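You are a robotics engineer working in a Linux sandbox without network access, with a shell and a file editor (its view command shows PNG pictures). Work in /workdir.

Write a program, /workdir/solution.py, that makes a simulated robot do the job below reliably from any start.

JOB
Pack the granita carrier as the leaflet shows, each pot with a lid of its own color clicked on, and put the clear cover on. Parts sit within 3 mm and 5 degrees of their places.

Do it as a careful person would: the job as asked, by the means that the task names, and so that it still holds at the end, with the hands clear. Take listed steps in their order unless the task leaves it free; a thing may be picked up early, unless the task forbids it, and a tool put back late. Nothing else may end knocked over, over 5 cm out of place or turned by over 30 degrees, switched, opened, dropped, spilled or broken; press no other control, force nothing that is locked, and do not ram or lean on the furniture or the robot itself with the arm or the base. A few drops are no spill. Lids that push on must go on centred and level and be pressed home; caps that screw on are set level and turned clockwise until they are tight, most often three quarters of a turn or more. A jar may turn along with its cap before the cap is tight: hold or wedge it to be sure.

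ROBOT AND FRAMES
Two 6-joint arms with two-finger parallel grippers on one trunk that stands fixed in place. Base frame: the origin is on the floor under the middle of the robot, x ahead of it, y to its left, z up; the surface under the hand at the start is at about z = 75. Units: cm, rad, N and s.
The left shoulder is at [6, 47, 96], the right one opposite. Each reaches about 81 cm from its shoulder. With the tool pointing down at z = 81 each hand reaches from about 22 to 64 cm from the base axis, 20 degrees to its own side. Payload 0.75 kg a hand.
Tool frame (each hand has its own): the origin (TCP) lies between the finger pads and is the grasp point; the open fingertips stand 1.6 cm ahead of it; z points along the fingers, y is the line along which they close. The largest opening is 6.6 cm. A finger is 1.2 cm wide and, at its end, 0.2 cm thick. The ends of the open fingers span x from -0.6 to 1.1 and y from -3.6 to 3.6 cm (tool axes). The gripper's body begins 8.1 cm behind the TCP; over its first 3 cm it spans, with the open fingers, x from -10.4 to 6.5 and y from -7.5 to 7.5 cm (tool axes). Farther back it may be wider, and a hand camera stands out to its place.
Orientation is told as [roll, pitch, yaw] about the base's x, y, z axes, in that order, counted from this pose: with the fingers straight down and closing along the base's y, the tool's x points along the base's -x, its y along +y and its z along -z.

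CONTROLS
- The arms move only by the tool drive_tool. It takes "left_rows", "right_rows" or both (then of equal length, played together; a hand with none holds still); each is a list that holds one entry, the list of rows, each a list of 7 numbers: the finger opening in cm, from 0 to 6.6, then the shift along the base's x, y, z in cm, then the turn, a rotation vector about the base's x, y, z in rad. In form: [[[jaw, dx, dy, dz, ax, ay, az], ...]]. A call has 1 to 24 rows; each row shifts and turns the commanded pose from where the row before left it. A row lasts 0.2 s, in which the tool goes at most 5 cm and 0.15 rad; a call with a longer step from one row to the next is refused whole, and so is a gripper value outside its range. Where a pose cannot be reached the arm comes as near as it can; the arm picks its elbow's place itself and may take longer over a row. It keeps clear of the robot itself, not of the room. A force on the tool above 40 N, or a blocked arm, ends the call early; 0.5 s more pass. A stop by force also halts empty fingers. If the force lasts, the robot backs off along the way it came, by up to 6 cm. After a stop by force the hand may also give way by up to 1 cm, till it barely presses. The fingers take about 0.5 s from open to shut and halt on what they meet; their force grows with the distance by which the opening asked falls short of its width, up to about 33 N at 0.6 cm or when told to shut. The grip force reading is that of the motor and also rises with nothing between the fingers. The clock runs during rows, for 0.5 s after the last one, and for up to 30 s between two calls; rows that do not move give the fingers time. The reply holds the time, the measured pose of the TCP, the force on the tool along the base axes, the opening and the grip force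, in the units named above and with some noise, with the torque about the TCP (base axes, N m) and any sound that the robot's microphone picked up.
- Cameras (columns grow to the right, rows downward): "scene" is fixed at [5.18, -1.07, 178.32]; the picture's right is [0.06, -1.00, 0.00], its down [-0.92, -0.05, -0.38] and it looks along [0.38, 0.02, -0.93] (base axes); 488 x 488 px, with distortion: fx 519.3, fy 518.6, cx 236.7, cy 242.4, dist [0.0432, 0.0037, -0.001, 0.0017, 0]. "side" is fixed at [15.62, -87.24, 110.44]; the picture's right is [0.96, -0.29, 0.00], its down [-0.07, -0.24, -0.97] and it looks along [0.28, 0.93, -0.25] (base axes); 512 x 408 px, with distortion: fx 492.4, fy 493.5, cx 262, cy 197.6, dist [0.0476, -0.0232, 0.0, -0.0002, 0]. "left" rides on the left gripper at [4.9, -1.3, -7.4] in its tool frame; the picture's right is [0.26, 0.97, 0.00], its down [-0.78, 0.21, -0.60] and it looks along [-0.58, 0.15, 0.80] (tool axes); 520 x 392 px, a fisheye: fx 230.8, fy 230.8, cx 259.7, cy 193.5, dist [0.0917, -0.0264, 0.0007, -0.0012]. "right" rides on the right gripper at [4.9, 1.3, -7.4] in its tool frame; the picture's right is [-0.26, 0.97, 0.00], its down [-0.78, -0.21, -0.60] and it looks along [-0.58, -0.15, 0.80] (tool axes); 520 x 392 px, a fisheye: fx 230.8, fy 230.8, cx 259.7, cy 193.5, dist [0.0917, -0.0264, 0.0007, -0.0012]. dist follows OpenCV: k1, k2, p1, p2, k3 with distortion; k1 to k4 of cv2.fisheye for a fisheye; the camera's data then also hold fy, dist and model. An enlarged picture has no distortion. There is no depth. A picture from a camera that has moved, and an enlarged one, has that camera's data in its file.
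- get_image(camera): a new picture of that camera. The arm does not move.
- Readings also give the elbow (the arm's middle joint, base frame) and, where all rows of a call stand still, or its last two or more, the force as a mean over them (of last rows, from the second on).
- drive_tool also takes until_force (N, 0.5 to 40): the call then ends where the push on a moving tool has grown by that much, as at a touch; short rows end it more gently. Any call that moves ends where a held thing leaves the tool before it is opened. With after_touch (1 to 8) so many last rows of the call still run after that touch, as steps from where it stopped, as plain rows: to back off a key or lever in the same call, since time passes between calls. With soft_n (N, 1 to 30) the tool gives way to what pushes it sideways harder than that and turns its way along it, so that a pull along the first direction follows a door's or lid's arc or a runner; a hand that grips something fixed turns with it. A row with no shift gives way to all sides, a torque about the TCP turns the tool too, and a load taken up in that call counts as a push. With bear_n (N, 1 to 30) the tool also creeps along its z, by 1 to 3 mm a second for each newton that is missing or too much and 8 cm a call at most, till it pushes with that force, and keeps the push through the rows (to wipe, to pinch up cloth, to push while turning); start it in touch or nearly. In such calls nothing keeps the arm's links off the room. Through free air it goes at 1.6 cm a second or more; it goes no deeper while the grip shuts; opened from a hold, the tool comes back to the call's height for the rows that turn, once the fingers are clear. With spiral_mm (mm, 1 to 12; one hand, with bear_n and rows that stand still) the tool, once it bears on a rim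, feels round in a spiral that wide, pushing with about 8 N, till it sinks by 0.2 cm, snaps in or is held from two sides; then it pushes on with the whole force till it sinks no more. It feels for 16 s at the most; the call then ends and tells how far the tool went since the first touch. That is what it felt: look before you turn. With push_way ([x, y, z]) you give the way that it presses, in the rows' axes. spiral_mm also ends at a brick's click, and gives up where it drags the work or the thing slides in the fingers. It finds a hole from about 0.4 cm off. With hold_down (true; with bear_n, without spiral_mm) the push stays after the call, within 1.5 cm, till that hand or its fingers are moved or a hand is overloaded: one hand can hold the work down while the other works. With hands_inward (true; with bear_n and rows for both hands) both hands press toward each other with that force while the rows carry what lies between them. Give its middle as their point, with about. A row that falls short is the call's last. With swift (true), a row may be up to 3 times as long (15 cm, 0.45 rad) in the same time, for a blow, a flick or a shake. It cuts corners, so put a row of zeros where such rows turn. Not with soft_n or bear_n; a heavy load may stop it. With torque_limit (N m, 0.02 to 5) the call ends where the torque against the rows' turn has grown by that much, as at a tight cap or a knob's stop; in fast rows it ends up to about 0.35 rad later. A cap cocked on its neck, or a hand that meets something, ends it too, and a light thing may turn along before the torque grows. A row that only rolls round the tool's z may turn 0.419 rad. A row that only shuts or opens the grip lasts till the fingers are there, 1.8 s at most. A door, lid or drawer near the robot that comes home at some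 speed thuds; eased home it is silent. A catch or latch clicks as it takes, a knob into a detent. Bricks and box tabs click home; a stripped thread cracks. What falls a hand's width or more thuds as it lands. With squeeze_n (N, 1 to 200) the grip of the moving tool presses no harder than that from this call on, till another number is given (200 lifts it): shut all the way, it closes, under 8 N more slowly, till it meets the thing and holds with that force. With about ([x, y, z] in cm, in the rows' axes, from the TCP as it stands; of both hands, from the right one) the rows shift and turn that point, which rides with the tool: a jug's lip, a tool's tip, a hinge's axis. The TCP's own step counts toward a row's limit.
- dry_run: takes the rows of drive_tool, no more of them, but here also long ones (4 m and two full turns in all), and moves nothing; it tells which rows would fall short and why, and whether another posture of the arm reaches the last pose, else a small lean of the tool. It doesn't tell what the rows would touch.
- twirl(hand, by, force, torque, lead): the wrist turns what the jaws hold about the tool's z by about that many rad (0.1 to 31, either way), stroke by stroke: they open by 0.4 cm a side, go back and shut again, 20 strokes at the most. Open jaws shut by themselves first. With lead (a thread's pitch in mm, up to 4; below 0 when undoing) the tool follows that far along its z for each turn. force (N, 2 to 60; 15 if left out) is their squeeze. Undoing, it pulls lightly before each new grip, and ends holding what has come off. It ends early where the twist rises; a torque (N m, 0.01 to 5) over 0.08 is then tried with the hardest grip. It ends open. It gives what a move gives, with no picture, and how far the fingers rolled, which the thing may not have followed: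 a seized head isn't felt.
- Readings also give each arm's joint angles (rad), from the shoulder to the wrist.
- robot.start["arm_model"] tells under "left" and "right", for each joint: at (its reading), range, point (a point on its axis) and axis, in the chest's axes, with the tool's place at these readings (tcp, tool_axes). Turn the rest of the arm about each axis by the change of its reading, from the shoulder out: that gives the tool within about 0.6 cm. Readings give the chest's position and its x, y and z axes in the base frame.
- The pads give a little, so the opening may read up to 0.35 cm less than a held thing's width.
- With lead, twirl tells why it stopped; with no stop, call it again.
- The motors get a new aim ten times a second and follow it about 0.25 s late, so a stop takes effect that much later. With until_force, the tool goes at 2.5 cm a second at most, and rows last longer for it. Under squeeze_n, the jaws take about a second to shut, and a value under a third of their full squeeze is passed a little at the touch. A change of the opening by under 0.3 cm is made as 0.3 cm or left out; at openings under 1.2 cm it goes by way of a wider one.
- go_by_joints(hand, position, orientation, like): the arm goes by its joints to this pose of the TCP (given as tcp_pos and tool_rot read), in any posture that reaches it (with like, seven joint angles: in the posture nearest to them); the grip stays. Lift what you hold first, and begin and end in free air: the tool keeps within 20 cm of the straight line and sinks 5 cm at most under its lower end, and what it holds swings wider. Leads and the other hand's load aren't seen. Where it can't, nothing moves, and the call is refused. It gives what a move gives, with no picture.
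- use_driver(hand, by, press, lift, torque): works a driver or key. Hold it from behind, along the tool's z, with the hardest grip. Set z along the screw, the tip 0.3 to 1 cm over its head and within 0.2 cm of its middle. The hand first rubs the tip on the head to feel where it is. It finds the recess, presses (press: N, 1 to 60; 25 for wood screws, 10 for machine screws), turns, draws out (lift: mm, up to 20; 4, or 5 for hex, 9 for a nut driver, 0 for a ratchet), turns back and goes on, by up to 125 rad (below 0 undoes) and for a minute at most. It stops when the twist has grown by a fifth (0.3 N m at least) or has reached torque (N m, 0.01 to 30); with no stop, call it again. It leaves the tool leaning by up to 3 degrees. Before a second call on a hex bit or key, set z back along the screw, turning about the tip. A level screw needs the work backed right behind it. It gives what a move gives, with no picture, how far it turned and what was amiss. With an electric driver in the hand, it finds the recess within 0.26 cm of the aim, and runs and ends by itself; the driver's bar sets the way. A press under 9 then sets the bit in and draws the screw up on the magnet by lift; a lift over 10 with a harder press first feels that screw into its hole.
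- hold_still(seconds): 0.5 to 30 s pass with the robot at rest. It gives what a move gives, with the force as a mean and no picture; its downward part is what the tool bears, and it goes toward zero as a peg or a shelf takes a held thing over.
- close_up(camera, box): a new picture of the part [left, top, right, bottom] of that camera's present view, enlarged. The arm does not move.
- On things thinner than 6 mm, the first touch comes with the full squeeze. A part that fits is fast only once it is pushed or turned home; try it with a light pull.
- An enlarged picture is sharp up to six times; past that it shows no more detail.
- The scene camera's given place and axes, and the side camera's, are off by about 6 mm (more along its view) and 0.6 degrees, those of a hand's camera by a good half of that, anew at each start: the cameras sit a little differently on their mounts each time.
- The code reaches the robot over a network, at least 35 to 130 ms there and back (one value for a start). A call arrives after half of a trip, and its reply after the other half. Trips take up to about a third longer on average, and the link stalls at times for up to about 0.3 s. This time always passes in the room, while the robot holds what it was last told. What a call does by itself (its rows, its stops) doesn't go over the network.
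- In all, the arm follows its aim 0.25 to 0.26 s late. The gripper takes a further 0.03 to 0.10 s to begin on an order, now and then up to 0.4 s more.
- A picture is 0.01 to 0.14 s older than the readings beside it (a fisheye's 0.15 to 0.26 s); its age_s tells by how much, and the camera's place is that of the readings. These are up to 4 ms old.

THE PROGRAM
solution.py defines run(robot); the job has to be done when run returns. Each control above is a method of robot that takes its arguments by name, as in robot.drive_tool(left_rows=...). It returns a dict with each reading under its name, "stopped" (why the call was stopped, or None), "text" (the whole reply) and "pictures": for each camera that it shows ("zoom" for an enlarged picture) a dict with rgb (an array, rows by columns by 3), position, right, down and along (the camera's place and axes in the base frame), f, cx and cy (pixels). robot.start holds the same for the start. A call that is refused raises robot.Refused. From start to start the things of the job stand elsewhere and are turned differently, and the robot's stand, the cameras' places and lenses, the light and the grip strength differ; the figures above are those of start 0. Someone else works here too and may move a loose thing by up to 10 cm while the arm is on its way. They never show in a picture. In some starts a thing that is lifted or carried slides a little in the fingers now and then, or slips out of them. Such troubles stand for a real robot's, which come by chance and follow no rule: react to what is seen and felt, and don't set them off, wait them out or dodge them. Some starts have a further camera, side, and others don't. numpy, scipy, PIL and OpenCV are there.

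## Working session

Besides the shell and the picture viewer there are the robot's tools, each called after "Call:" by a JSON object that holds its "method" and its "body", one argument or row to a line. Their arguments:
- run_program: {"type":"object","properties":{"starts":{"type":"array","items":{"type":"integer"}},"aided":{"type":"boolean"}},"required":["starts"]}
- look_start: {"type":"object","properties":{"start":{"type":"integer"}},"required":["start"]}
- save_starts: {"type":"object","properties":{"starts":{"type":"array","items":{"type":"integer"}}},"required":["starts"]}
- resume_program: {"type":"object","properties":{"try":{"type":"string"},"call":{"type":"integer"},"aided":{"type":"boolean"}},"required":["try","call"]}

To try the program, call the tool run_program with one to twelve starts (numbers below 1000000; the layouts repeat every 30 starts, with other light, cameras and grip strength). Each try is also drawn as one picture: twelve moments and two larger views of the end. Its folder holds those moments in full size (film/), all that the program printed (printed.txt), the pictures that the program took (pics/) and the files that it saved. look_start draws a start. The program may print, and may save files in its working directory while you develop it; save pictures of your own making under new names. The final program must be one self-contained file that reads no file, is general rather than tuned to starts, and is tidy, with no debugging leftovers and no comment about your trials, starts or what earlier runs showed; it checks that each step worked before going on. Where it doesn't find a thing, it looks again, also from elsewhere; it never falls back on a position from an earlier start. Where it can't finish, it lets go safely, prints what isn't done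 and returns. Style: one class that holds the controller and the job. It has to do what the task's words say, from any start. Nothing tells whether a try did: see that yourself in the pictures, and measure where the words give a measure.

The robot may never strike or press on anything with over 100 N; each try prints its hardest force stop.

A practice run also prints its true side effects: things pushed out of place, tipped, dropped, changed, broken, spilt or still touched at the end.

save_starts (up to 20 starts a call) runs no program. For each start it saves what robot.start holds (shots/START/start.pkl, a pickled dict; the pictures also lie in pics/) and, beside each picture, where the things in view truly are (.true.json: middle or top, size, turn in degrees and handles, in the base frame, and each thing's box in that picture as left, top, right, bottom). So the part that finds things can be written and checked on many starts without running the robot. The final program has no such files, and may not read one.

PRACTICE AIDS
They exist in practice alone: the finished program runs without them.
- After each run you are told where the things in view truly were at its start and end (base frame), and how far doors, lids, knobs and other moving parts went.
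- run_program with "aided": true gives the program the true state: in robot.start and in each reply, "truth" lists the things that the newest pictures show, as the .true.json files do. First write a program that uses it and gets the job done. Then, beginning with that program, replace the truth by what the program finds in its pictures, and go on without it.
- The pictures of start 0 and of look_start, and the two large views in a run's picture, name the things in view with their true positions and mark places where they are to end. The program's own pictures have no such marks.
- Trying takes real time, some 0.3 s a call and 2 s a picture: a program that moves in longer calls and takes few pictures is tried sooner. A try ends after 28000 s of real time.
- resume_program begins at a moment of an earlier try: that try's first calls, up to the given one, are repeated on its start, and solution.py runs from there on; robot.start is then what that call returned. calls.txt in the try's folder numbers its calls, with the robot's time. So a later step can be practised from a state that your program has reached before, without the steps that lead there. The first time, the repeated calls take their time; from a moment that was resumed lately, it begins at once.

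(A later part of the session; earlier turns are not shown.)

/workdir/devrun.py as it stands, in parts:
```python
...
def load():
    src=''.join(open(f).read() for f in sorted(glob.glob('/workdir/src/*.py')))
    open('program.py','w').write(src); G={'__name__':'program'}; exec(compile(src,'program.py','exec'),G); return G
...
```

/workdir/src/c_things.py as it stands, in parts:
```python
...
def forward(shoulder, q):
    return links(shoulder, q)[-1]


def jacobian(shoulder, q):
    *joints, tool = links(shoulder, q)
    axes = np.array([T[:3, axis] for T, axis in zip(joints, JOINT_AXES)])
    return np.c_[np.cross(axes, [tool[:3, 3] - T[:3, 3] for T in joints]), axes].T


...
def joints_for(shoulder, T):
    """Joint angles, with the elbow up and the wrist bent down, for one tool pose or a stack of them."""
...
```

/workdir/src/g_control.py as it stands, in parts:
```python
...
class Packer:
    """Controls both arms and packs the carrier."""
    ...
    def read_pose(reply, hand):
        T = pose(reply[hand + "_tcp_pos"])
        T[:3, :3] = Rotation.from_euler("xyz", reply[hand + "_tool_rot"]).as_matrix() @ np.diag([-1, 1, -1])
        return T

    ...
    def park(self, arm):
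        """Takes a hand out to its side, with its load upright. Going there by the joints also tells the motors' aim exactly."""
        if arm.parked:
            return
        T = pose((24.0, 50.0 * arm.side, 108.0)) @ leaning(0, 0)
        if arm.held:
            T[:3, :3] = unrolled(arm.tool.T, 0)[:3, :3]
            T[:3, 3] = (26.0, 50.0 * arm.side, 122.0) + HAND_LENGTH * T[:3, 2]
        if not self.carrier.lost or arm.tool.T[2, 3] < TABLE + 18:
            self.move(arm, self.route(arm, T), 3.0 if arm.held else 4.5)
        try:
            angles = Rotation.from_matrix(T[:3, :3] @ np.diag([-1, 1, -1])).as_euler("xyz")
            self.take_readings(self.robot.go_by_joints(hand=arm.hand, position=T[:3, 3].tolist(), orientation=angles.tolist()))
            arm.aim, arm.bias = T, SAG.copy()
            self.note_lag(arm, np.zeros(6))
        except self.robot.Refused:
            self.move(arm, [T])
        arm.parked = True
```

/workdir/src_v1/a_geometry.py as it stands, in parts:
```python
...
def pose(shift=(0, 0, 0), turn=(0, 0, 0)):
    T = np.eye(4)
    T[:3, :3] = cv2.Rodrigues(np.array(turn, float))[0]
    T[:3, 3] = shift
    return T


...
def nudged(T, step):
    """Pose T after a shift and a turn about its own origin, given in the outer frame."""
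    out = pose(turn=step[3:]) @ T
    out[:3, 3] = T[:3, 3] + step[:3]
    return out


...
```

```bash
cd /workdir && cat devrun.py res.sh lg.py stub.py edit.py mont.py t21.py; ls runs
```

```text
"""development harness: loads the sources, records every call"""
import os
os.environ['OMP_NUM_THREADS']=os.environ['OPENBLAS_NUM_THREADS']='1'
import glob,pickle,time,traceback,cv2,numpy as np
def load():
    src=''.join(open(f).read() for f in sorted(glob.glob('/workdir/src/*.py')))
    open('program.py','w').write(src); G={'__name__':'program'}; exec(compile(src,'program.py','exec'),G); return G
class Tap:
    def __init__(s,robot,log=None): s._r=robot; s.start=robot.start; s.Refused=robot.Refused; s.calls=[]; s.last=robot.start; s.log=log; s.truth={}
    def __getattr__(s,n):
        f=getattr(s._r,n)
        def call(**k):
            r=f(**k); s.calls.append((n,k,{a:b for a,b in r.items() if a!='pictures'}))
            if 'time' in r: s.last=r
            if 'truth' in r and r.get('pictures'): s.truth=r['truth']
            if s.log:
                if r.get('stopped'): s.log('   STOP',r['stopped'])
                for line in r['text'].split('\n'):
                    if any(w in line.lower() for w in('sound','heard','click','thud')): s.log('   SOUND',line[:150])
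            return r
        return call
class Dbg:
    """logs, and draws every fit"""
    def __init__(s,G):
        s.G=G; s.out=open('log.txt','w',buffering=1); s.n=0; s.tap=None; os.makedirs('dbg',exist_ok=True); np.set_printoptions(precision=2,suppress=True,linewidth=200)
    def log(s,*a): print('%4d'%(len(s.tap.calls) if s.tap else 0),*['%.2f'%x if isinstance(x,float) else x for x in a],file=s.out)
    def draw(s,view,things,targets,tag,scale=1):
        G=s.G; im=np.clip(view.rgb,0,255).astype(np.uint8)[:,:,::-1].copy()
        if scale!=1: im=cv2.resize(im,None,fx=scale,fy=scale,interpolation=cv2.INTER_CUBIC)
        for t in targets:
            e=G['trace'](view,t,view.only or things,3) if G['among'](t,view.only or things) else None
            if e:
                uv=G['pixels'](view,G['apply'](G['world'](t),e.points)); ok=((abs(G['misfit'](e,[])[0])<e.near)&(e.score>0)).any(1)
                for u,o in zip(uv,ok): cv2.circle(im,tuple(np.round(((u+.5)*scale-.5)*4).astype(int)),3,(0,255,0) if o else (255,0,255),-1,cv2.LINE_AA,2)
        s.n+=1; cv2.putText(im,'%d %s'%(s.n,tag),(3,14),0,.5,(0,0,255),1,cv2.LINE_AA); cv2.imwrite('dbg/%03d.jpg'%s.n,im); return s.n
def state(P):
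    import copy
    drop=('view','lens','robot')
    objs={}
    def enc(x):
        if type(x).__name__=='SimpleNamespace':
            if id(x) not in objs:
                objs[id(x)]=None; objs[id(x)]={k:enc(v) for k,v in vars(x).items() if k not in('view','lens','shape','hull','points')}
            return ('@',id(x))
        if isinstance(x,list): return [enc(v) for v in x]
        return x
    root={k:enc(v) for k,v in vars(P).items() if k!='robot' and not callable(v)}
    return root,objs
def restore(G,st,start):
    root,objs=st; R={k:G['Record']() for k in objs}
    def dec(x):
        if isinstance(x,tuple) and len(x)==2 and isinstance(x[0],str) and x[0]=='@': return R[x[1]]
        if isinstance(x,list): return [dec(v) for v in x]
        return x
    for k,o in objs.items(): vars(R[k]).update({a:dec(b) for a,b in o.items()})
    P=G['Packer'].__new__(G['Packer']); vars(P).update({a:dec(b) for a,b in root.items()})
    for t in P.things: vars(t).update(G['kind'](t.name,t.colour))
    for arm in P.arms:
        arm.tool.shape=G['hand_body']()
        for s,a,b,c in zip((-1,1),arm.tips,arm.roots,arm.limbs): a.shape,b.shape,c.shape=G['finger_tip'](s),G['finger_root'](s),G['limb'](30.)
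    for cam in [P.scene]+[a.camera for a in P.arms]: cam.lens=G['make_view'](start[cam.name],cam)
    return P
def instrument(G,P,D,robot,base=0):
    U=np.array([10,10,10,57.3,57.3,57.3]); P.note=lambda *a:D.log(*[x*U if getattr(x,'shape',0)==(6,) else x for x in a])
    ob,pack=P.observe,P.pack; os.makedirs('states',exist_ok=True)
    def observe(arm,targets,free,*a,**k):
        before=[n.T.copy() for n,_ in free]; T0=arm.reckoned; r=ob(arm,targets,free,*a,**k)
        ns=[D.draw(v,P.in_sight(),targets,G['label'](targets[0])) for v in r.views]
        D.log('  obs',ns,'share',r.share,'n',r.found.astype(int),'fix',G['gap'](T0,arm.tool.T)*U,*[x for (n,_),b in zip(free,before) for x in(getattr(n,'name','?')[:5],G['twist'](G['inverse'](b)@n.T)*U)],'w',arm.width); return r
    def pack_(*a):
        n=base+len(D.tap.calls); pickle.dump((state(P),P._lenses),open('states/%04d.pkl'%n,'wb')); D.log('PACK',a[0].name,a[0].colour,'call',n,'t %.0f'%(time.time()-D.t0)); return pack(*a)
    P.observe,P.pack=observe,pack_
def main(robot,resume=None,body=None):
    G=load(); D=Dbg(G); D.t0=time.time(); D.tap=tap=Tap(robot,D.log)
    if resume:
        st,lenses=pickle.load(open(resume,'rb')); P=restore(G,st,lenses); P.robot=tap; P.prepare=lambda:None; P.take_readings(robot.start) if 'left_tcp_pos' in robot.start else [setattr(a,'reckoned',np.linalg.inv(a.fix)@a.tool.T) for a in P.arms]
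    else:
        P=G['Packer'](tap); lenses={k:{a:(b if a!='rgb' else np.zeros(b.shape,np.uint8)[:,:,:1]) for a,b in p.items()} for k,p in robot.start['pictures'].items()}
    P.__class__._lenses=lenses
    instrument(G,P,D,tap,int(resume[-8:-4]) if resume else 0)
    try: body(G,P,D) if body else P.run()
    except Exception: D.log(traceback.format_exc()[-1500:]); print('EXC',traceback.format_exc()[-200:])
    D.log('END t %.0f'%(time.time()-D.t0)); pickle.dump(tap.calls,open('calls.pkl','wb'))
cat > /workdir/solution.py <<EE
import sys; sys.path.insert(0,'/workdir')
import devrun
def run(robot): devrun.main(robot,resume='/workdir/runs/$1/states/$(printf %04d $2).pkl')
EE
import sys,re
pat=sys.argv[2] if len(sys.argv)>2 else None
for l in open('/workdir/runs/'+sys.argv[1]+'/log.txt'):
    if l.startswith('  File') or re.match(r'^    \S|^     +[~^]',l) and not re.match(r'^ +\d+ ',l): continue
    l=re.sub(r' +',' ',l).replace('[ ','[').replace(' ]',']').replace('stopped in row ','r').replace('; the commanded pose is now the measured one','').replace('it sank and bears again, or is held from two sides','sank/held').replace('tool went since the first touch','')
    if pat is None or re.search(pat,l): print(l.rstrip()[:230])
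import sys; sys.path.insert(0,'/workdir')
import devrun
def run(robot): devrun.main(robot)
def sub(f,a,b,n=1):
    f='/workdir/src/'+[x for x in __import__('os').listdir('/workdir/src') if x.startswith(f)][0]
    s=open(f).read(); assert s.count(a)>=1,(f,a); assert n!=1 or s.count(a)==1,('many',f,a); open(f,'w').write(s.replace(a,b))
def between(f,a,b,new):
    f='/workdir/src/'+[x for x in __import__('os').listdir('/workdir/src') if x.startswith(f)][0]
    s=open(f).read(); i=s.index(a); j=s.index(b,i+1) if b else len(s); open(f,'w').write(s[:i]+new+s[j:])
import sys
from PIL import Image, ImageDraw
def mont(files,out='pics/m.png',cols=None,scale=1.0,label=True):
    ims=[Image.open(f).convert('RGB') for f in files]
    ims=[i.resize((int(i.width*scale),int(i.height*scale)),Image.LANCZOS) if scale!=1 else i for i in ims]
    w=max(i.width for i in ims);h=max(i.height for i in ims)
    cols=cols or min(len(ims),3)
    rows=(len(ims)+cols-1)//cols
    W=Image.new('RGB',(w*cols,h*rows))
    for k,i in enumerate(ims):
        if label: ImageDraw.Draw(i).text((3,3),files[k].split('/')[-1],fill=(255,0,255))
        W.paste(i,((k%cols)*w,(k//cols)*h))
    W.save('/workdir/'+out)
if __name__=='__main__':
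    mont(sys.argv[3:],cols=int(sys.argv[1]),scale=float(sys.argv[2]))
import pickle,sys,numpy as np
np.set_printoptions(precision=2,suppress=True,linewidth=200)
C=pickle.load(open(sys.argv[1]+'/calls.pkl','rb')); a,b=int(sys.argv[2]),int(sys.argv[3]); 
for i in range(a-1,min(b,len(C))):
    n,k,r=C[i]
    if n!='drive_tool': print(i+1,n); continue
    h='left' if 'left_rows' in k else 'right'; R=np.array(k[h+'_rows'][0])
    print(i+1,h[0],len(R),'cmd',R[:,1:4].sum(0),R[:,4:].sum(0)*1000,'pos',np.array(r[h+'_tcp_pos']),'rot',np.array(r[h+'_tool_rot'])*1000,'F',np.array(r[h+'_contact_force']),'w',r[h+'_gripper_width'],r.get('stopped') or '',{a:b for a,b in k.items() if 'rows' not in a} or '')
003_start0
004_start0
005_start1
005_start8
006_start0
007_start0
007_start3
008_start5
009_start5
010_start5
011_start6
012_start0
012_start2
013_start0
013_start5
014_start5
015_start5
016_start5
017_start5
018_start5
019_start5
020_start5
021_start0
021_start3
022_start0
022_start5
```

```bash
cd /workdir && python3 lg.py 022_start0 | head -120
```

```text
 12 seek carrier 0.93 [51.89 -5.58] -99.35
 13 seek rack 0.82 [37.48 -3.08] -91.90
 14 seek leaflet 0.99 [64.38 -11.82] -87.70
 15 seek freezer pack 0.79 [39.47 -22.32] 176.91
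 16 seek freezer pack 0.70 [54.6 -22.55] -0.52
 17 seek cover 0.95 [44.02 -34.97] 177.99
 18 seek spoon packet 0.81 [27.61 -17.49] 82.71
 19 seek red pot 0.92 [69.77 20.72] -0.00
 20 seek green pot 0.82 [51.38 16.67] 0.00
 21 seek yellow pot 0.72 [56.11 26.18] 0.00
 22 seek red pot 0.90 [61.62 16.25] 0.00
 23 seek green pot 0.84 [53.18 38.41] -0.00
 24 seek yellow pot 0.81 [49.02 23.77] 0.00
 25 seek red lid 0.90 [32.23 26.49] -0.00
 26 seek green lid 0.92 [33.18 34.48] -0.00
 27 seek yellow lid 0.90 [41.41 25.44] -0.00
 28 seek red lid 0.90 [29.8 17.48] -0.00
 29 seek green lid 0.93 [38.66 15.1] 0.00
 30 seek yellow lid 0.90 [41.7 38.72] 0.00
 65 PACK long divider None call 65 t 146
 65 leg long divider right 22.50 0.51 [52. -4.85 76.]
 67 obs [1] share [0.75 0.89] n [80 98] fix [0.01 -0.03 1.66 0.2 -0. -0.] rack [-0.47 -0.17 -0. 0. -0. 0.13] long [0.07 -0.16 0. -0.55 0. 0.04] w 2.39
 69 obs [2] share [0.73 0.96] n [107 69] fix [-0.04 -0.22 6.9 -0.55 0.42 0.] rack [-3.59 0.46 0. 0. 0. 0.09] long [-1.83 0.17 0. 0.65 -0. 0.05] w 2.39
 75 gripped [-0.03 -0.1 -0.03] 0.27
 79 obs [3, 4] share [0.98 0.97] n [132 647] fix [0.44 0.28 0.02 0.17 0.03 0.06] long [-2.65 -0.04 7.61 -0.28 -0.77 -0.06] carri [-0.02 -0.06 -0. 0. 0. 0.01] w 0.27
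 82 obs [5, 6] share [0.97 0.96] n [131 583] fix [0.21 0.44 -0.7 0.09 0.01 -0.03] long [-0.44 -0.18 -0.07 -0.07 0.38 -0.22] carri [-0. 0.06 0. -0. -0. -0.] w 0.27
 89 aligned [0.64 -0.31 34.31 -0.13 0.49 -0.38]
 104 down [0.58 0.84 -0.1 0.37 0.09 -0.28] [4.9 2.2 10.8]
 107 obs [7] share [0.96 0.93] n [43 235] fix [0.41 0.12 -0.59 0.22 0.05 0.01] long [-0.08 -0.34 -0.87 -0.09 -0.88 0.11] w 0.99
 108 obs [8] share [0.92 0.93] n [24 239] fix [0.72 0.29 0.78 0.3 -0.03 0.02] long [-0.02 0.07 -1.26 -0.06 0.98 0.05] w 0.99
 108 RESULT [0.08 0.34 -0.87 0.09 0.88 0.11]
 108 PACK short divider None call 108 t 179
 108 leg short divider right 22.50 0.41 [51.52 -7.8 76.]
 110 obs [9] share [0.99 0.97] n [90 38] fix [-0. 0.26 1.76 0.1 -0.13 0.01] rack [4.13 0.13 0. -0. -0. -0.18] short [0.61 -0.02 0. -0.3 0. 0.07] w 2.36
 112 obs [10] share [1. 0.75] n [83 43] fix [-0.01 0.01 1.91 -0.02 -0.11 -0.] rack [0.19 0.18 -0. -0. -0. 0.03] short [0.56 0.16 0. 0.02 0. -0.05] w 2.36
 117 gripped [0. 0.18 -0.02] 0.27
 121 obs [11, 12] share [1. 0.88] n [27 568] fix [0.13 0.22 -0.39 0.4 -0.11 -0.01] short [0.18 -0.11 0.65 0.23 -0.35 0.2] carri [-0.05 -0.03 -0. -0. -0. -0.01] w 0.27
 124 obs [13, 14] share [1. 0.92] n [27 562] fix [0.74 -1.21 -0.32 0.34 0.01 0.14] short [-0.05 0.01 0.24 -0.03 -0.1 -0.01] carri [-0.01 -0.01 -0. 0. -0. -0.01] w 0.27
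 131 aligned [1.24 -0.86 34.74 -0.16 -0.03 0.11]
 145 down [1.37 -1.25 -0.9 -0.22 -0.7 -0.73] [-9.5 -15.4 6.9]
 148 obs [15] share [0.73 0.83] n [19 212] fix [1.33 -1.52 -0.22 0.14 -0. 0.18] short [-0.31 -0.61 7.15 0.08 -1.66 0.08] w 0.99
 149 obs [16] share [0.59 0.84] n [16 218] fix [0.69 -0.97 0.04 0.21 -0. 0.29] short [0.3 -0.19 5.36 -0.21 3.05 0.08] w 0.99
 149 RESULT [0.61 -0.31 7.15 1.66 0.08 0.08]
 149 PACK short divider None call 149 t 213
 149 leg short divider left 30.00 1.11 [52.48 -1.88 76.]
 154 obs [17] share [0.9 0.91] n [87 32] fix [-0.11 0.09 2.41 -0.11 -0.2 0.01] rack [1.4 1.8 -0. -0. 0. -0.62] short [0.28 -0.09 -0. 0.32 -0. -0.03] w 2.39
 156 obs [18] share [0.74 0.93] n [84 28] fix [0.01 0. 2.27 -0.2 -0.1 -0.] rack [0.03 -0.09 -0. -0. 0. -0.01] short [0.31 -0.04 0. -0.17 0. -0.07] w 2.39
 161 gripped [0.14 0.04 0.01] 0.27
 165 obs [19, 20] share [0.81 0.86] n [21 582] fix [1.05 -0.4 2.08 -0.26 0.1 0.13] short [1.72 -0.24 -0.32 0.13 1.35 -0.24] carri [-0.32 -0.25 -0. 0. 0. -0.17] w 0.27
 168 obs [21, 22] share [0.97 0.82] n [28 511] fix [0.67 -0. 0.51 -0.07 0.06 0.12] short [-0.38 0.07 -0.39 -0.11 0.04 0.1] carri [-0.05 0. -0. -0. 0. -0.] w 0.27
 171 aligned [0.04 0.49 35.41 -1.03 -0.82 0.89]
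 182 down [1.17 -0.35 22.71 -1.72 -2.07 0.92] [1.1 -1.8 4.1]
 186 obs [23, 24] share [0.72 0.85] n [21 580] fix [1.18 0.31 0.45 -0.15 0.12 0.08] short [1.41 0.27 0.09 0.02 -1.2 0.18] carri [0.01 -0.01 0. 0. 0. -0.] w 0.27
 188 aligned [-0.21 -0.15 35.86 0.39 0.32 0.25]
 199 down [0.74 0.33 19.94 -0.23 -0.65 1.] [0.6 -0.5 7.7]
 203 obs [25, 26] share [0.83 0.86] n [20 590] fix [1.11 0.09 0.67 -0.18 0.13 0.21] short [1.08 0.09 0.97 -0.1 -1.94 0.32] carri [-0.09 -0.22 -0. 0. 0. 0.03] w 0.27
 210 aligned [0.36 -0.3 34.69 -0.46 -0.04 0.6]
 223 down [1.89 0.49 11.62 -1.05 -1.54 1.04] [5.9 -7.2 7.6]
 227 obs [27, 28] share [0.92 0.85] n [22 572] fix [0.75 -0.16 0.23 -0.08 0.21 0.15] short [0.64 -0.06 0.04 -0.17 -0.92 -0.26] carri [-1.16 -2. -0. 0. 0. 0.26] w 0.27
 231 aligned [-0.08 0.05 33.85 -0.01 0.18 0.65]
 242 down [1.31 -0. 12.95 -0.88 -1.02 1.03] [2.7 -2.3 7.5]
 243 FAILED the short divider did not go down
 247 PACK short divider None call 247 t 281
 247 leg short divider left 27.32 0.85 [52.26 -1.68 76.]
 251 obs [29, 30] share [0.96 0.85] n [22 552] fix [0.62 0.2 0.74 -0.11 0.08 0.09] short [2.62 0.22 0.9 -0.62 -4.47 0.12] carri [-0.12 -0.33 -0. 0. 0. 0.04] w 0.27
 254 obs [31, 32] share [1. 0.86] n [19 539] fix [0.99 0.44 0.62 -0.11 0.13 -0.02] short [1.43 0.02 0.41 -0.4 -2.39 -0.28] carri [-0.03 0.07 -0. 0. 0. -0.02] w 0.27
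 258 aligned [0.16 -0.17 34.06 0.08 0.3 -0.03]
 268 down [3.17 0.4 22.63 -0.63 -0.46 0.71] [2.3 -4.1 6.8]
 272 obs [33, 34] share [1. 0.85] n [22 527] fix [0.61 0.66 0.31 -0.08 0.13 0.11] short [-0.52 -0.02 -0.1 0.16 0.45 0.02] carri [0.01 0.01 -0. 0. 0. -0.] w 0.27
 279 aligned [-0.68 0.28 36.27 -1.24 -1.2 0.77]
 280 down [1.56 -2.05 45.05 -1.68 -1.55 0.93] [-7.8 11.6 -3.2]
 284 obs [35, 36] share [0.95 0.82] n [20 545] fix [0.81 0.73 0.16 -0.22 0.19 0.08] short [0.61 -0.01 0.3 0.05 -0.88 -0.19] carri [0. 0.02 -0. 0. 0. -0.01] w 0.27
 291 aligned [1.36 -1.09 34.24 -0.05 -0.02 0.4]
 297 down [0.19 -0.6 26.73 -0.26 -0.36 0.1] [11.5 -16.2 5.7]
 301 obs [37, 38] share [1. 0.87] n [21 537] fix [0.44 0.6 0.26 -0.11 0.1 0.01] short [-0.46 -0.08 0.12 0.19 0.66 -0.06] carri [-0. -0.02 -0. 0. 0. 0.01] w 0.27
 305 aligned [-0.2 0.54 35.4 -0. 0.07 0.52]
 307 down [1. -0.77 36.42 -0.37 -0.38 0.54] [12.4 -17. -1.6]
 308 FAILED the short divider did not go down
 311 PACK short divider None call 311 t 326
 311 leg short divider left 20.70 1.35 [33.81 -9.12 76.2]
 315 obs [39, 40] share [0.78 0.9] n [72 101] fix [0.56 2.49 0.84 0.01 -0.23 0.1] short [-1.34 -0.27 1.62 0.28 -0.05 0.15] rack [-0.93 -1.68 -0. -0. 0. -0.1] w 0.27
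 318 obs [41, 42] share [0.84 0.94] n [77 101] fix [0.94 1.85 0.41 -0.05 -0.25 0.11] short [-0.36 -0.1 2.76 1.39 -0.96 -0.28] rack [0.14 0.02 -0. -0. 0. -0.04] w 0.27
 324 aligned [0.11 -0.19 8.78 -0.31 0.03 0.62]
 329 down [0.12 0.65 -1.48 -0.47 -0.39 0.75] [-4.8 10.4 5.]
 331 PACK short divider None call 331 t 342
 331 leg short divider left 30.00 1.13 [52.24 -1.66 76.]
 333 obs [43] share [0.96 0.45] n [77 17] fix [0.08 -0.06 2.13 -0.08 -0.1 -0.01] rack [-0.89 -1.38 -0. 0. 0. 0.17] short [1.51 0.03 -0. -0.34 0. -0.01] w 2.36
 335 obs [44] share [0.86 0.84] n [79 26] fix [-0.01 0.04 2.48 -0.11 -0.04 0.] rack [0.64 0.26 -0. 0. 0. -0.14] short [1.36 0.06 -0. -0.14 -0. -0.24] w 2.36
 340 gripped [-0.03 -0.09 0.] 0.27
 344 obs [45, 46] share [0.83 0.86] n [19 587] fix [1.08 -0.03 1.03 -0.09 0.12 0.06] short [0.3 -0.07 0.23 -0.21 0.69 -0.31] carri [-0.01 -0.02 -0. 0. 0. 0.01] w 0.27
 347 obs [47, 48] share [1. 0.85] n [25 531] fix [1.06 -0.3 1.44 -0.22 -0.01 0.04] short [-1.33 0.14 -0.18 -0.14 0.44 0.4] carri [0. 0.01 -0. -0. 0. 0.] w 0.27
 350 aligned [0.36 -0.47 35.9 -0.75 -0.77 0.84]
 363 down [1.83 -0.47 12.74 -1.23 -2.41 1.27] [6.2 -7.2 8.9]
 367 obs [49, 50] share [0.96 0.85] n [22 572] fix [1.1 0.21 0.57 -0.17 0.13 0.02] short [1.9 0.37 1.51 0.53 -2.33 0.81] carri [-0.61 -1.17 -0. 0. 0. 0.27] w 0.27
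 371 aligned [0.16 0.24 32.59 -0.1 0.02 0.15]
 382 down [1.62 0.35 15.28 -0.63 -0.74 0.83] [3.2 -3.6 6.5]
 386 obs [51, 52] share [0.88 0.86] n [23 554] fix [0.85 0.02 0.37 -0.2 0.16 0.1] short [1.62 0.06 0.44 -0.51 -3.25 -0.33] carri [0.04 0.02 0. 0. 0. -0.] w 0.27
 389 aligned [-0.05 -0.12 35.58 -0.46 -0.22 0.28]
 402 down [2.31 -0.09 9.67 -0.95 -1.35 1.13] [3.6 -4.8 8.3]
 406 obs [53, 54] share [1. 0.86] n [19 549] fix [1. -0. 0.46 -0.11 0.15 -0.] short [1.34 -0.16 0.1 -0.57 -1.96 -0.49] carri [-0.49 -1.2 -0. 0. 0. 0.32] w 0.27
 413 aligned [0.25 -0.61 36.1 -0.07 0. 0.27]
 418 down [0.51 -0.91 30.5 -0.51 0.04 0.56] [2.7 -3.2 3.7]
 419 FAILED the short divider did not go down
 423 PACK short divider None call 423 t 404
 423 leg short divider left 23.61 1.09 [51.99 -1.52 76.]
 426 obs [55, 56] share [1. 0.86] n [19 542] fix [0.41 0.34 0.22 -0.06 0.1 0.06] short [0.57 -0.07 0.1 -0.14 -0.95 -0.21] carri [-0.04 0.01 -0. 0. 0. -0.01] w 0.27
 429 obs [57, 58] share [1. 0.86] n [21 543] fix [0.86 0.22 0.52 -0.11 0.11 0.01] short [0.15 -0.03 0.19 -0.07 -0.37 -0.05] carri [0.01 0. -0. -0. 0. -0.] w 0.27
 433 aligned [0.01 0.45 32.48 -0.2 -0.03 0.02]
 438 down [-0.06 -0.61 28.26 -0.33 -0.14 -0.12] [12.2 -17.6 5.5]
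 442 obs [59, 60] share [1. 0.88] n [21 543] fix [1.16 -0.2 -0.05 -0.31 -0.05 -0.09] short [-1.17 0.14 -0.1 0.13 0.69 0.41] carri [0. -0.01 -0. -0. 0. 0.01] w 0.27
 445 aligned [-0.16 0.44 34.01 0.07 0.07 -0.44]
 446 down [1.52 -0.78 36.42 0.01 -0. -0.17] [-13.1 20.8 1.2]
 450 obs [61, 62] share [0.87 0.86] n [20 584] fix [0.73 0.71 0.68 -0.11 0.14 -0.13] short [0.93 -0.05 0.34 0.09 -0.65 -0.25] carri [-0. 0.02 -0. 0. 0. 0.] w 0.27
 456 aligned [-0.48 -0.21 34.01 -0.28 0.03 0.12]
 470 down [2.76 1.15 11.43 -0.73 -1.49 1.22] [7.2 -6.6 7.1]
 474 obs [63, 64] share [1. 0.88] n [20 550] fix [0.59 0.35 0.44 -0.2 0.09 0.09] short [2.79 0.11 0.87 -0.99 -4.76 0.01] carri [-0.11 -0.42 -0. -0. 0. 0.11] w 0.27
 481 aligned [-2.6 0.91 27.99 -0.15 -0.01 -0.02]
 484 down [-0.62 1.12 28.44 -0.45 -0.26 -0.1] [2.3 -2.4 1.6]
 485 FAILED the short divider did not go down
 489 PACK short divider None call 489 t 451
```

```bash
cd /workdir && python3 lg.py 022_start5 'PACK|leg|FAILED|RESULT|down|aligned|END|SOUND|STOP' | head -120; nproc; free -g
```

```text
 68 PACK long divider None call 68 t 138
 68 leg long divider right 7.50 0.36 [50.7 -14.25 76.]
 70 FAILED the long divider, or something near it, is not where it was
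 74 PACK long divider None call 74 t 146
 74 leg long divider right 7.50 0.37 [50.7 -14.25 76.]
 93 aligned [0.12 -0.16 35.68 -0.42 0.83 -0.31]
 108 down [-0.42 0.86 -0.99 -0.16 1.37 0.26] [-21.8 -13.6 10.1]
 112 RESULT [-0.02 0.11 -0.47 0.28 -0.02 -0.02]
 112 PACK short divider None call 112 t 175
 112 leg short divider right 0.00 0.09 [51.27 -17.18 76.]
 131 aligned [0.4 -0.2 34.73 0.6 -0.7 -0.27]
 145 down [1.04 0.99 1.83 1.57 -1.88 0.21] [-4.1 -0.7 13.3]
 149 RESULT [-0.16 -0. -0.97 0.01 -0. -0.01]
 149 PACK short divider None call 149 t 204
 149 leg short divider right 7.50 0.15 [50.16 -11.28 76.]
 153 FAILED the short divider, or something near it, is not where it was
 157 PACK short divider None call 157 t 212
 157 leg short divider right 7.50 0.16 [50.16 -11.28 76.]
 161 FAILED the short divider, or something near it, is not where it was
 166 PACK short divider None call 166 t 223
 166 leg short divider right 7.50 0.16 [50.16 -11.28 76.]
 186 aligned [-0.46 0.04 34.38 0.86 -0.33 -0.37]
 201 down [0.5 0.46 0.59 1.92 -1.44 -0.18] [-1.1 0.9 11.4]
 205 RESULT [-0.03 -0. -0.08 0.07 0.01 -0.01]
 205 PACK freezer pack None call 205 t 252
 205 leg freezer pack right 0.00 0.15 [52.54 -24.27 76.]
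 227 aligned [-0.02 0.33 34.24 -0.22 0.33 0.4]
 238 down [0.19 -0.1 -0.96 -0.01 -0.19 0.55] [3.8 2.1 6.2]
 242 RESULT [-0.13 -0.18 -0.69 -0.13 -0.38 0.2]
 242 PACK freezer pack None call 242 t 277
 242 leg freezer pack right 7.50 0.76 [48.86 -4.21 76.]
 262 aligned [0.44 0.21 35.1 -0.04 0.09 0.1]
 265 down [1.31 0.86 32.26 0.09 -0. 0.13] [-13. -14.5 -0.7]
 275 aligned [-0.24 -0.18 34.03 0.27 -0.06 -0.07]
 289 down [0.23 1.52 0.16 0.86 -0.39 0.56] [8.7 10.3 8.7]
 293 RESULT [0.02 -0.26 -0.79 0.64 -0.29 -0.]
 293 PACK spoon packet None call 293 t 312
 293 leg spoon packet right 7.50 1.90 [57.72 -12.95 78.64]
 317 aligned [-0.42 0.45 9.12 -0.22 0.62 0.55]
 324 down [1.28 1.32 3.37 0.19 0.09 0.93] [-16. -7.2 2.1]
 331 aligned [0.12 0.16 11.07 -0.05 -0.21 0.19]
 340 down [1.49 0.8 2.61 0.37 -0.45 -0.01] [7.5 3.1 10.]
 344 RESULT [-0.05 0.02 -1.09 -0.11 -0.36 -0.04]
 344 PACK pot green call 344 t 354
 344 leg green pot right 45.00 1.82 [54.75 -19.6 76.]
 364 aligned [0.15 -0.31 33.27 -0.38 0.19 0.03]
 377 down [0.88 0.73 0.14 -0.38 -0.71 0.4] [10.3 10.3 1.1]
 381 RESULT [-0.72 0.83 0.28 0.08 -0.12 -0.]
 381 PACK pot red call 381 t 383
 381 leg red pot left 22.50 1.33 [36.8 10. 75.]
 387 FAILED the red pot, or something near it, is not where it was
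 392 PACK pot red call 392 t 395
 392 leg red pot left 30.00 1.51 [36.8 10. 75.]
 412 PACK pot red call 412 t 411
 412 leg red pot right 30.00 0.75 [48.84 -20.68 76.]
 433 aligned [-0.56 -0.05 35.04 -0.29 0.3 0.4]
 448 down [1.95 0.97 0.01 -0.22 -0.48 0.43] [7.2 6.9 8.7]
 452 RESULT [0.46 0.8 -0.09 0.02 -0.04 0.]
 452 PACK pot red call 452 t 441
 452 leg red pot left 37.50 2.12 [36.8 10. 75.]
 475 PACK pot red call 475 t 460
 475 leg red pot right 30.00 0.82 [53.64 -13.7 76.]
 498 aligned [-0.1 -0.07 34.17 -0.25 -0.07 0.37]
 512 down [1.63 -0.42 -0.09 -0.28 -0.81 0.63] [6.8 7.2 8.5]
 516 RESULT [1.37 2.05 -0.24 0.03 0.04 0.]
 516 PACK pot yellow call 516 t 492
 516 leg yellow pot left 52.50 2.66 [47.75 -14.77 76.]
 521 FAILED the yellow pot, or something near it, is not where it was
 526 PACK pot yellow call 526 t 501
 526 leg yellow pot left 52.50 2.66 [47.75 -14.77 76.]
 529 FAILED the yellow pot, or something near it, is not where it was
 534 PACK pot yellow call 534 t 509
 534 leg yellow pot left 52.50 2.66 [47.75 -14.77 76.]
 537 FAILED the yellow pot, or something near it, is not where it was
 537 END t 513
2
               total        used        free      shared  buff/cache   available
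Mem:               3           0           3           0           0           3
Swap:              0           0           0
```

```bash
cd /workdir && cat > t23.py <<'EOF'
import pickle,sys,glob,numpy as np
src=''.join(open(f).read() for f in sorted(glob.glob('/workdir/src/*.py'))); G={}; exec(src,G); globals().update(G)
import matplotlib
EOF
python3 -c "import matplotlib" ; cat plot.py | head -30; python3 - <<'EOF'
import pickle
C=pickle.load(open('/workdir/runs/022_start0/calls.pkl','rb'))
print(len(C)); print(C[170][1]); print(C[170][2]['text'])
EOF
```

```text
import cv2,numpy as np
COL=[(0,0,220),(0,150,0),(220,0,0),(0,160,200),(200,0,200),(160,160,0),(0,0,0)]
def panel(ys,title='',w=380,h=230,x=None):
    im=np.full((h,w,3),255,np.uint8); ys=np.atleast_2d(ys); lo,hi=ys.min(),ys.max()+1e-9
    x=np.arange(ys.shape[1]) if x is None else np.array(x)
    X=30+(x-x.min())/(np.ptp(x)+1e-9)*(w-40)
    for y,c in zip(ys,COL):
        P=np.c_[X,h-10-(y-lo)/(hi-lo)*(h-35)]
        cv2.polylines(im,[np.round(P*4).astype(np.int32)],False,c,1,cv2.LINE_AA,2)
        for p in P: cv2.circle(im,tuple(np.round(p).astype(int)),1,c,-1)
    cv2.putText(im,'%s [%.2f,%.2f]'%(title,lo,hi),(5,14),0,.42,(0,0,0),1,cv2.LINE_AA); cv2.rectangle(im,(0,0),(w-1,h-1),(0,0,0))
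    return im
672
{'left_rows': [[[0.0, -0.06618423425462794, -0.025487474466564297, -0.8597048914106011, -8.592390287997442e-18, 8.575883772138504e-18, 1.3981773988108172e-17], [0.0, 0.0, 0.0, 0.0, -8.592390287997442e-18, 8.575883772138504e-18, 1.3981773988108172e-17]]]}
time: 258.2
left_tcp_pos: [48.48, -2.52, 83.65]
left_tool_rot: [0.08, -0.628, -0.283]
left_contact_force: [8.2, -12.7, -1.8]
left_ft_torque: [0.1, 0.18, 0.14]
left_gripper_width: 0.27
left_gripper_force: 32.8
left_joint angles: [0.998, 0.967, 0.0, 0.888, -0.59, 0.929, 1.016]
left_elbow: [21.19, 23.41, 108.1]
right_tcp_pos: [23.89, -50.02, 107.79]
right_tool_rot: [0.002, 0.009, -0.005]
right_contact_force: [-0.9, 0.4, 1.2]
right_ft_torque: [-0.01, 0.09, -0.06]
right_gripper_width: 0.99
right_gripper_force: 0.1
right_joint angles: [-0.166, -0.579, 0.0, 2.037, 0.0, 1.695, -0.162]
right_elbow: [-5.31, -45.1, 124.42]
left joints allow a turn about the tool's z of: [4.014, -1.92]
chest position: [0.0, -0.0, 96.01]
chest axes: [[1.0, 0.0, 0.0], [0.0, 1.0, 0.0], [0.0, 0.0, 1.0]]Traceback (most recent call last):
  File "<string>", line 1, in <module>
    import matplotlib
ModuleNotFoundError: No module named 'matplotlib'
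```

```bash
cd /workdir && cat > t23.py <<'EOF'
import pickle,sys,glob,numpy as np,cv2
src=''.join(open(f).read() for f in sorted(glob.glob('/workdir/src/*.py'))); G={}; exec(src,G); globals().update(G)
np.set_printoptions(precision=2,suppress=True,linewidth=200)
def series(run,hand):
    C=pickle.load(open('runs/%s/calls.pkl'%run,'rb')); side=1 if hand=='left' else -1; sh=np.array([6,47.*side,96]); aim=None; out=[]
    for i,(n,k,r) in enumerate(C):
        if hand+'_tcp_pos' not in r: continue
        q=np.delete(r[hand+'_joint angles'],2)*[-side,1,1,-side,1,-side]; T=Packer.read_pose(r,hand)
        for _ in range(2):
            J=jacobian(sh,q)*LEVER[:,None]; e=gap(forward(sh,q),T)*LEVER; q=q+np.linalg.solve(J.T@J+.5*np.eye(6),J.T@e)
        if n=='go_by_joints' and k['hand']==hand:
            aim=pose(k['position']); aim[:3,:3]=Rotation.from_euler('xyz',k['orientation']).as_matrix()@np.diag([-1,1,-1])
        elif n=='drive_tool' and hand+'_rows' in k and aim is not None:
            for row in k[hand+'_rows'][0]: aim=nudged(aim,np.array(row[1:]))
            if r['stopped']: aim=forward(sh,q)
        else: continue
        J=jacobian(sh,q); w=np.r_[np.array(r[hand+'_contact_force'])/100,r[hand+'_ft_torque']]
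        out.append(np.r_[i+1,q,(joints_for(sh,aim)-q)*1000,-J.T@w,r[hand+'_gripper_width'],r[hand+'_contact_force']])
    return np.array(out)
def scatter(x,y,title,w=330,h=260,c=None):
    im=np.full((h,w,3),255,np.uint8); lo=np.percentile([x,y],.3,axis=1); hi=np.percentile([x,y],99.7,axis=1)
    X=10+(x-lo[0])/(hi[0]-lo[0])*(w-20); Y=h-10-(y-lo[1])/(hi[1]-lo[1])*(h-35)
    for k,(a,b) in enumerate(zip(X,Y)): cv2.circle(im,(int(a),int(b)),1,(0,0,0) if c is None else tuple(int(v) for v in c[k]),-1)
    cv2.putText(im,'%s x[%.0f,%.0f] y[%.2f,%.2f]'%(title,lo[0],hi[0],lo[1],hi[1]),(5,14),0,.42,(0,0,0),1,cv2.LINE_AA); cv2.rectangle(im,(0,0),(w-1,h-1),(0,0,0)); return im
if __name__=='__main__':
    rows=[]
    for run,hand in (('022_start0','left'),('022_start5','right')):
        S=series(run,hand); dq=np.r_[np.zeros((1,6)),np.diff(S[:,1:7],axis=0)]
        ims=[scatter(S[:,7+j],S[:,13+j],'%s j%d'%(hand,j),c=[(0,0,255) if d>.002 else (255,0,0) if d<-.002 else (0,160,0) for d in dq[:,j]]) for j in range(6)]
        rows+=[np.hstack(ims[:3]),np.hstack(ims[3:])]
    cv2.imwrite('pics/m.png',np.vstack(rows))
EOF
python3 t23.py
```

```text
(no output)
```

View /workdir/pics/m.png

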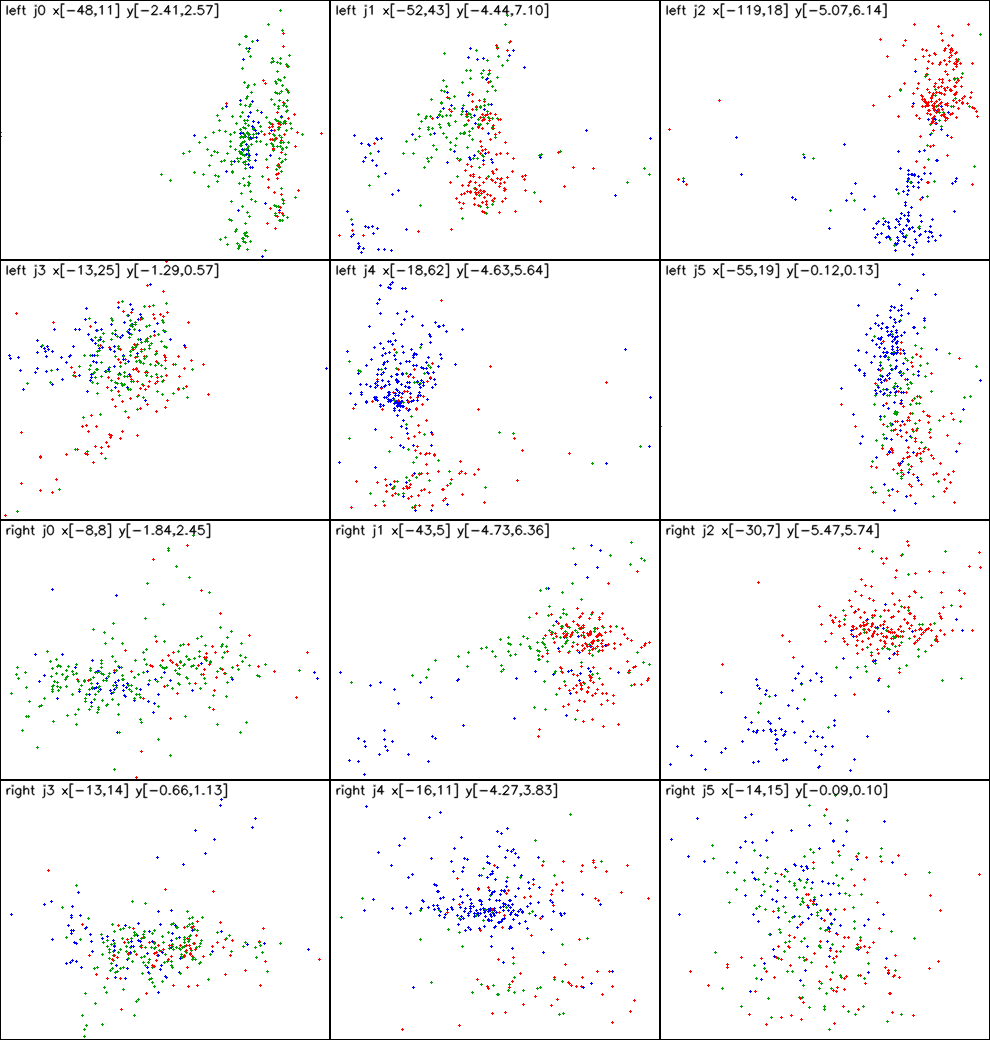

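```bash
cd /workdir && cat > t24.py <<'EOF'
from t23 import *
S=series(sys.argv[1],sys.argv[2]); a,b=int(sys.argv[3]),int(sys.argv[4]); side=1 if sys.argv[2]=='left' else -1; sh=np.array([6,47.*side,96])
np.set_printoptions(precision=1,suppress=True,linewidth=200,formatter={'float':lambda x:'%6.1f'%x})
for p,s in zip(S,S[1:]):
    if a<=s[0]<=b: print(int(s[0]),'dq',(s[1:7]-p[1:7])*1000,'lag',s[7:13],'move',gap(forward(sh,p[1:7]),forward(sh,s[1:7]))[:3]*10,'F',s[20:23])
EOF
python3 t24.py 022_start0 left 166 183; python3 t24.py 022_start0 left 270 297
```

```text
166 dq [  -9.2  -10.2   76.7   38.5  -65.9  -45.5] lag [  -2.6  -43.8   -1.7    8.6   -1.3   -4.1] move [  -5.0    0.3  -14.7] F [  14.7  -22.4   -4.3]
169 dq [   2.5   -3.3  -10.7    8.8    0.0   -7.5] lag [   3.0  -42.9  -11.0    6.0   -4.3   -1.2] move [   4.0   -0.9    6.8] F [   1.6   -2.7   -5.8]
170 dq [  -2.0   -9.7   41.8   17.5  -29.8  -34.7] lag [  -3.1  -41.6   -4.4    7.2   -3.5   -1.7] move [  -2.2    2.0   -6.0] F [  14.2  -22.3   -4.4]
171 dq [  -1.3    0.6    2.9    5.2  -12.1  -12.0] lag [  -3.0  -32.3    2.8   10.9   -7.4   -5.0] move [   0.1   -1.9   -0.4] F [   8.2  -12.7   -1.8]
172 dq [  -0.6   -0.1   10.5    8.2  -11.2  -10.4] lag [  -2.8  -28.5    0.4    8.0   -5.7   -3.3] move [  -0.2    0.2   -2.5] F [   8.7  -13.5   -0.8]
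173 dq [  -0.8    1.5    3.4    5.6   -4.7   -9.8] lag [  -2.8  -25.1    5.6    8.7  -11.6   -4.3] move [  -0.1   -0.1   -1.5] F [   1.5   -2.4    0.1]
174 dq [   0.4   -1.9   11.4    5.6  -13.4  -11.7] lag [  -3.8  -18.1    2.4    9.5   -8.8   -3.1] move [   0.0    0.1   -1.8] F [   4.2   -6.0    0.0]
175 dq [  -0.5   -0.0    2.3    3.6   -8.7   -2.4] lag [  -4.2  -13.1    6.2   11.5   -8.7   -9.9] move [   0.2   -1.2   -0.1] F [   2.0   -2.1    3.5]
176 dq [  -0.3    0.2    9.7    5.4   -6.9   -9.7] lag [  -4.4  -13.1    1.6    8.9   -5.9   -4.8] move [  -0.6    0.9   -2.9] F [   3.2   -3.9    2.4]
177 dq [  -1.1    6.8  -15.1   -2.6   12.2    7.9] lag [  -4.5  -10.6  -11.5    2.9   -2.1    0.4] move [   0.3   -0.7    0.3] F [ -10.8   18.5    0.8]
178 dq [   0.2    5.1   -8.3   -2.2    5.4    5.5] lag [  -5.0  -12.6   -4.4    6.0   -8.8   -6.8] move [   0.4   -0.2   -0.7] F [ -10.6   17.4    2.2]
179 dq [  -0.1   -1.3    4.2    2.9   -4.4   -1.7] lag [   1.6  -27.8    9.7    1.6   -9.4    0.3] move [   0.0   -0.0   -0.2] F [   8.1  -14.0    0.7]
180 dq [  -0.0   -1.7   10.3    1.8  -10.4   -2.6] lag [   1.7  -25.2    4.7    2.8   -4.2   -1.7] move [  -0.7    0.1   -2.0] F [   9.1  -15.4    0.0]
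181 dq [   0.2   -0.3   10.1    9.4  -15.8  -10.7] lag [   3.1  -12.1    6.7    5.1   -9.4   -8.4] move [   0.4   -0.4   -1.9] F [   2.3   -5.6    4.5]
182 dq [  -0.7    0.9   -0.6    3.6    0.8   -5.5] lag [  -4.3  -10.1    8.7    6.4   -9.2  -14.4] move [   0.1    0.0   -0.1] F [   1.1   -1.8    4.1]
183 dq [  -2.1  -26.8  -14.5  -18.1   39.0   32.5] lag [  -2.4  -45.0   -9.2    4.4   -2.5   -4.3] move [  -0.8   -0.2   19.1] F [   3.0   -1.8   -8.0]
270 dq [  -5.4    4.2  -51.5   -4.2   47.6   14.7] lag [  -3.8  -44.5  -10.7    1.1   -1.0    3.8] move [  -2.7   -2.1   12.8] F [   2.6   -3.3   -6.9]
273 dq [  -0.5  -58.9   77.9    8.2  -56.5  -10.7] lag [   3.8  -44.6   -2.1    4.0   -7.9    1.2] move [   2.0   -2.6   14.0] F [  13.0  -21.0   -3.3]
274 dq [  -0.3  -20.4   49.4    6.5  -27.4  -16.2] lag [  -3.3  -40.7   -5.6    3.1   -5.0   -1.1] move [  -0.7    1.7   -2.4] F [  17.9  -26.3   -2.7]
275 dq [  -1.0   -3.1   20.2    1.8  -16.2   -5.7] lag [  -3.2  -42.8   -2.2    3.9   -5.5   -3.6] move [  -0.8   -0.1   -4.2] F [  18.1  -26.0   -3.4]
276 dq [  -1.8   -4.2   20.8    2.6  -17.5   -8.5] lag [  -1.6  -40.0   -6.8    3.2   -1.5   -1.1] move [  -1.0   -0.5   -3.6] F [  18.6  -24.9   -4.0]
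277 dq [   2.5   -2.7   15.3    0.6  -13.4   -0.6] lag [   3.9  -40.1   -7.1    1.9   -2.4    2.5] move [   0.9    1.1   -3.0] F [  17.0  -25.6   -3.1]
278 dq [   0.4    3.8    7.3    1.6  -11.1   -9.6] lag [  -3.9  -41.0    4.6    5.8   -8.8   -4.2] move [   0.3    0.0   -4.4] F [  15.9  -22.4   -3.0]
279 dq [  -2.4   -4.2   15.6    2.3  -11.5   -4.4] lag [  -2.7  -33.9   -8.1    4.7   -2.3   -3.4] move [  -1.4   -0.5   -2.1] F [   5.4   -7.6   -3.8]
280 dq [   0.1    4.4  -35.6   -1.3   21.2    3.8] lag [  -3.5  -17.7  -22.6    1.9    4.0    4.3] move [   1.9   -2.0    8.6] F [  -7.8   11.6   -3.2]
281 dq [   0.0   -2.7    1.2    1.5   -5.2   -4.9] lag [  -2.7  -29.7   -5.2    3.8   -2.5   -0.2] move [   0.7   -0.8    1.7] F [  11.5  -18.2   -1.0]
282 dq [   4.3   16.4  -83.8  -22.0   79.4   55.2] lag [   2.8    9.5  -48.7    1.7   18.9    4.5] move [  -0.1    1.5   13.6] F [ -13.2   19.4    0.2]
285 dq [   0.7   78.0  -94.8   -5.1   52.9    7.0] lag [   3.6    4.6  -38.7   -1.3   13.9    3.7] move [  -0.5    1.5  -20.1] F [  -9.5   12.6    1.6]
286 dq [   1.0   -4.6   31.6   -1.9  -21.4   -5.5] lag [   2.5   -6.4  -29.2    2.7   11.3   -0.3] move [  -0.7    0.9   -7.2] F [   6.2   -9.9    0.6]
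287 dq [   0.2    0.9   -1.6   -0.4    0.6   -1.3] lag [  -0.5    9.0  -55.6    2.8   22.8    2.6] move [   0.1   -0.0   -0.1] F [  -4.1    3.9    1.9]
288 dq [  -0.4   -0.9    1.9    1.8   -1.9   -2.3] lag [  -2.5    7.5  -48.3    2.1   19.1    0.1] move [   0.1   -0.1    0.1] F [ -11.4   15.5    1.3]
289 dq [  -0.4   19.6  -33.9   -0.3   11.9    0.8] lag [  -2.8    4.9  -41.0    1.8   16.3    2.2] move [   0.8   -1.3   -1.5] F [  -9.2   13.1    0.9]
290 dq [   0.2    2.0  -12.0   -1.2   10.7    2.2] lag [  -3.4   -2.8  -28.4    2.7   10.4    1.5] move [   0.0    0.2    2.3] F [  -9.6   15.6    1.8]
291 dq [   0.1   12.7  -29.7   -0.8   14.1    3.2] lag [  -3.9   16.5  -63.7    1.1   27.3    9.9] move [   0.7   -0.7    1.4] F [ -10.2   15.4    1.3]
292 dq [  -1.7   44.6  -92.4    1.7   53.8   15.1] lag [  -2.7  -56.8   81.7    1.2  -48.9  -14.4] move [  -0.2    0.2    0.8] F [  -3.9    6.8    2.9]
293 dq [  -0.1  -52.7  131.5    1.6  -75.2  -23.1] lag [  -2.9  -21.9   -8.9    1.5    4.8   -0.1] move [  -1.5    0.7   -7.9] F [  10.8  -15.0    0.4]
294 dq [  -0.3   -1.3    4.2    0.7   -3.1    3.1] lag [   4.5  -25.5    2.4   -0.0   -4.5   -0.2] move [  -0.1   -0.1   -0.4] F [   6.9  -12.2    1.3]
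295 dq [   0.4  -14.2   29.5    0.3  -21.4   -1.8] lag [   4.8  -12.4  -15.5    0.4    6.9   -1.6] move [   0.2   -0.4   -0.1] F [  11.2  -17.1    5.0]
296 dq [   0.4   -4.6    9.4   -0.8   -7.4    0.7] lag [   5.1   -9.8  -15.8    1.8    7.4   -4.2] move [   0.1   -0.2    0.0] F [  10.9  -17.3    4.9]
297 dq [  -0.0  -16.4   34.4    3.4  -23.1  -11.4] lag [   3.6    1.3  -25.8    0.6   13.3   -1.3] move [   0.1    0.1   -0.1] F [  11.5  -16.2    5.7]
```

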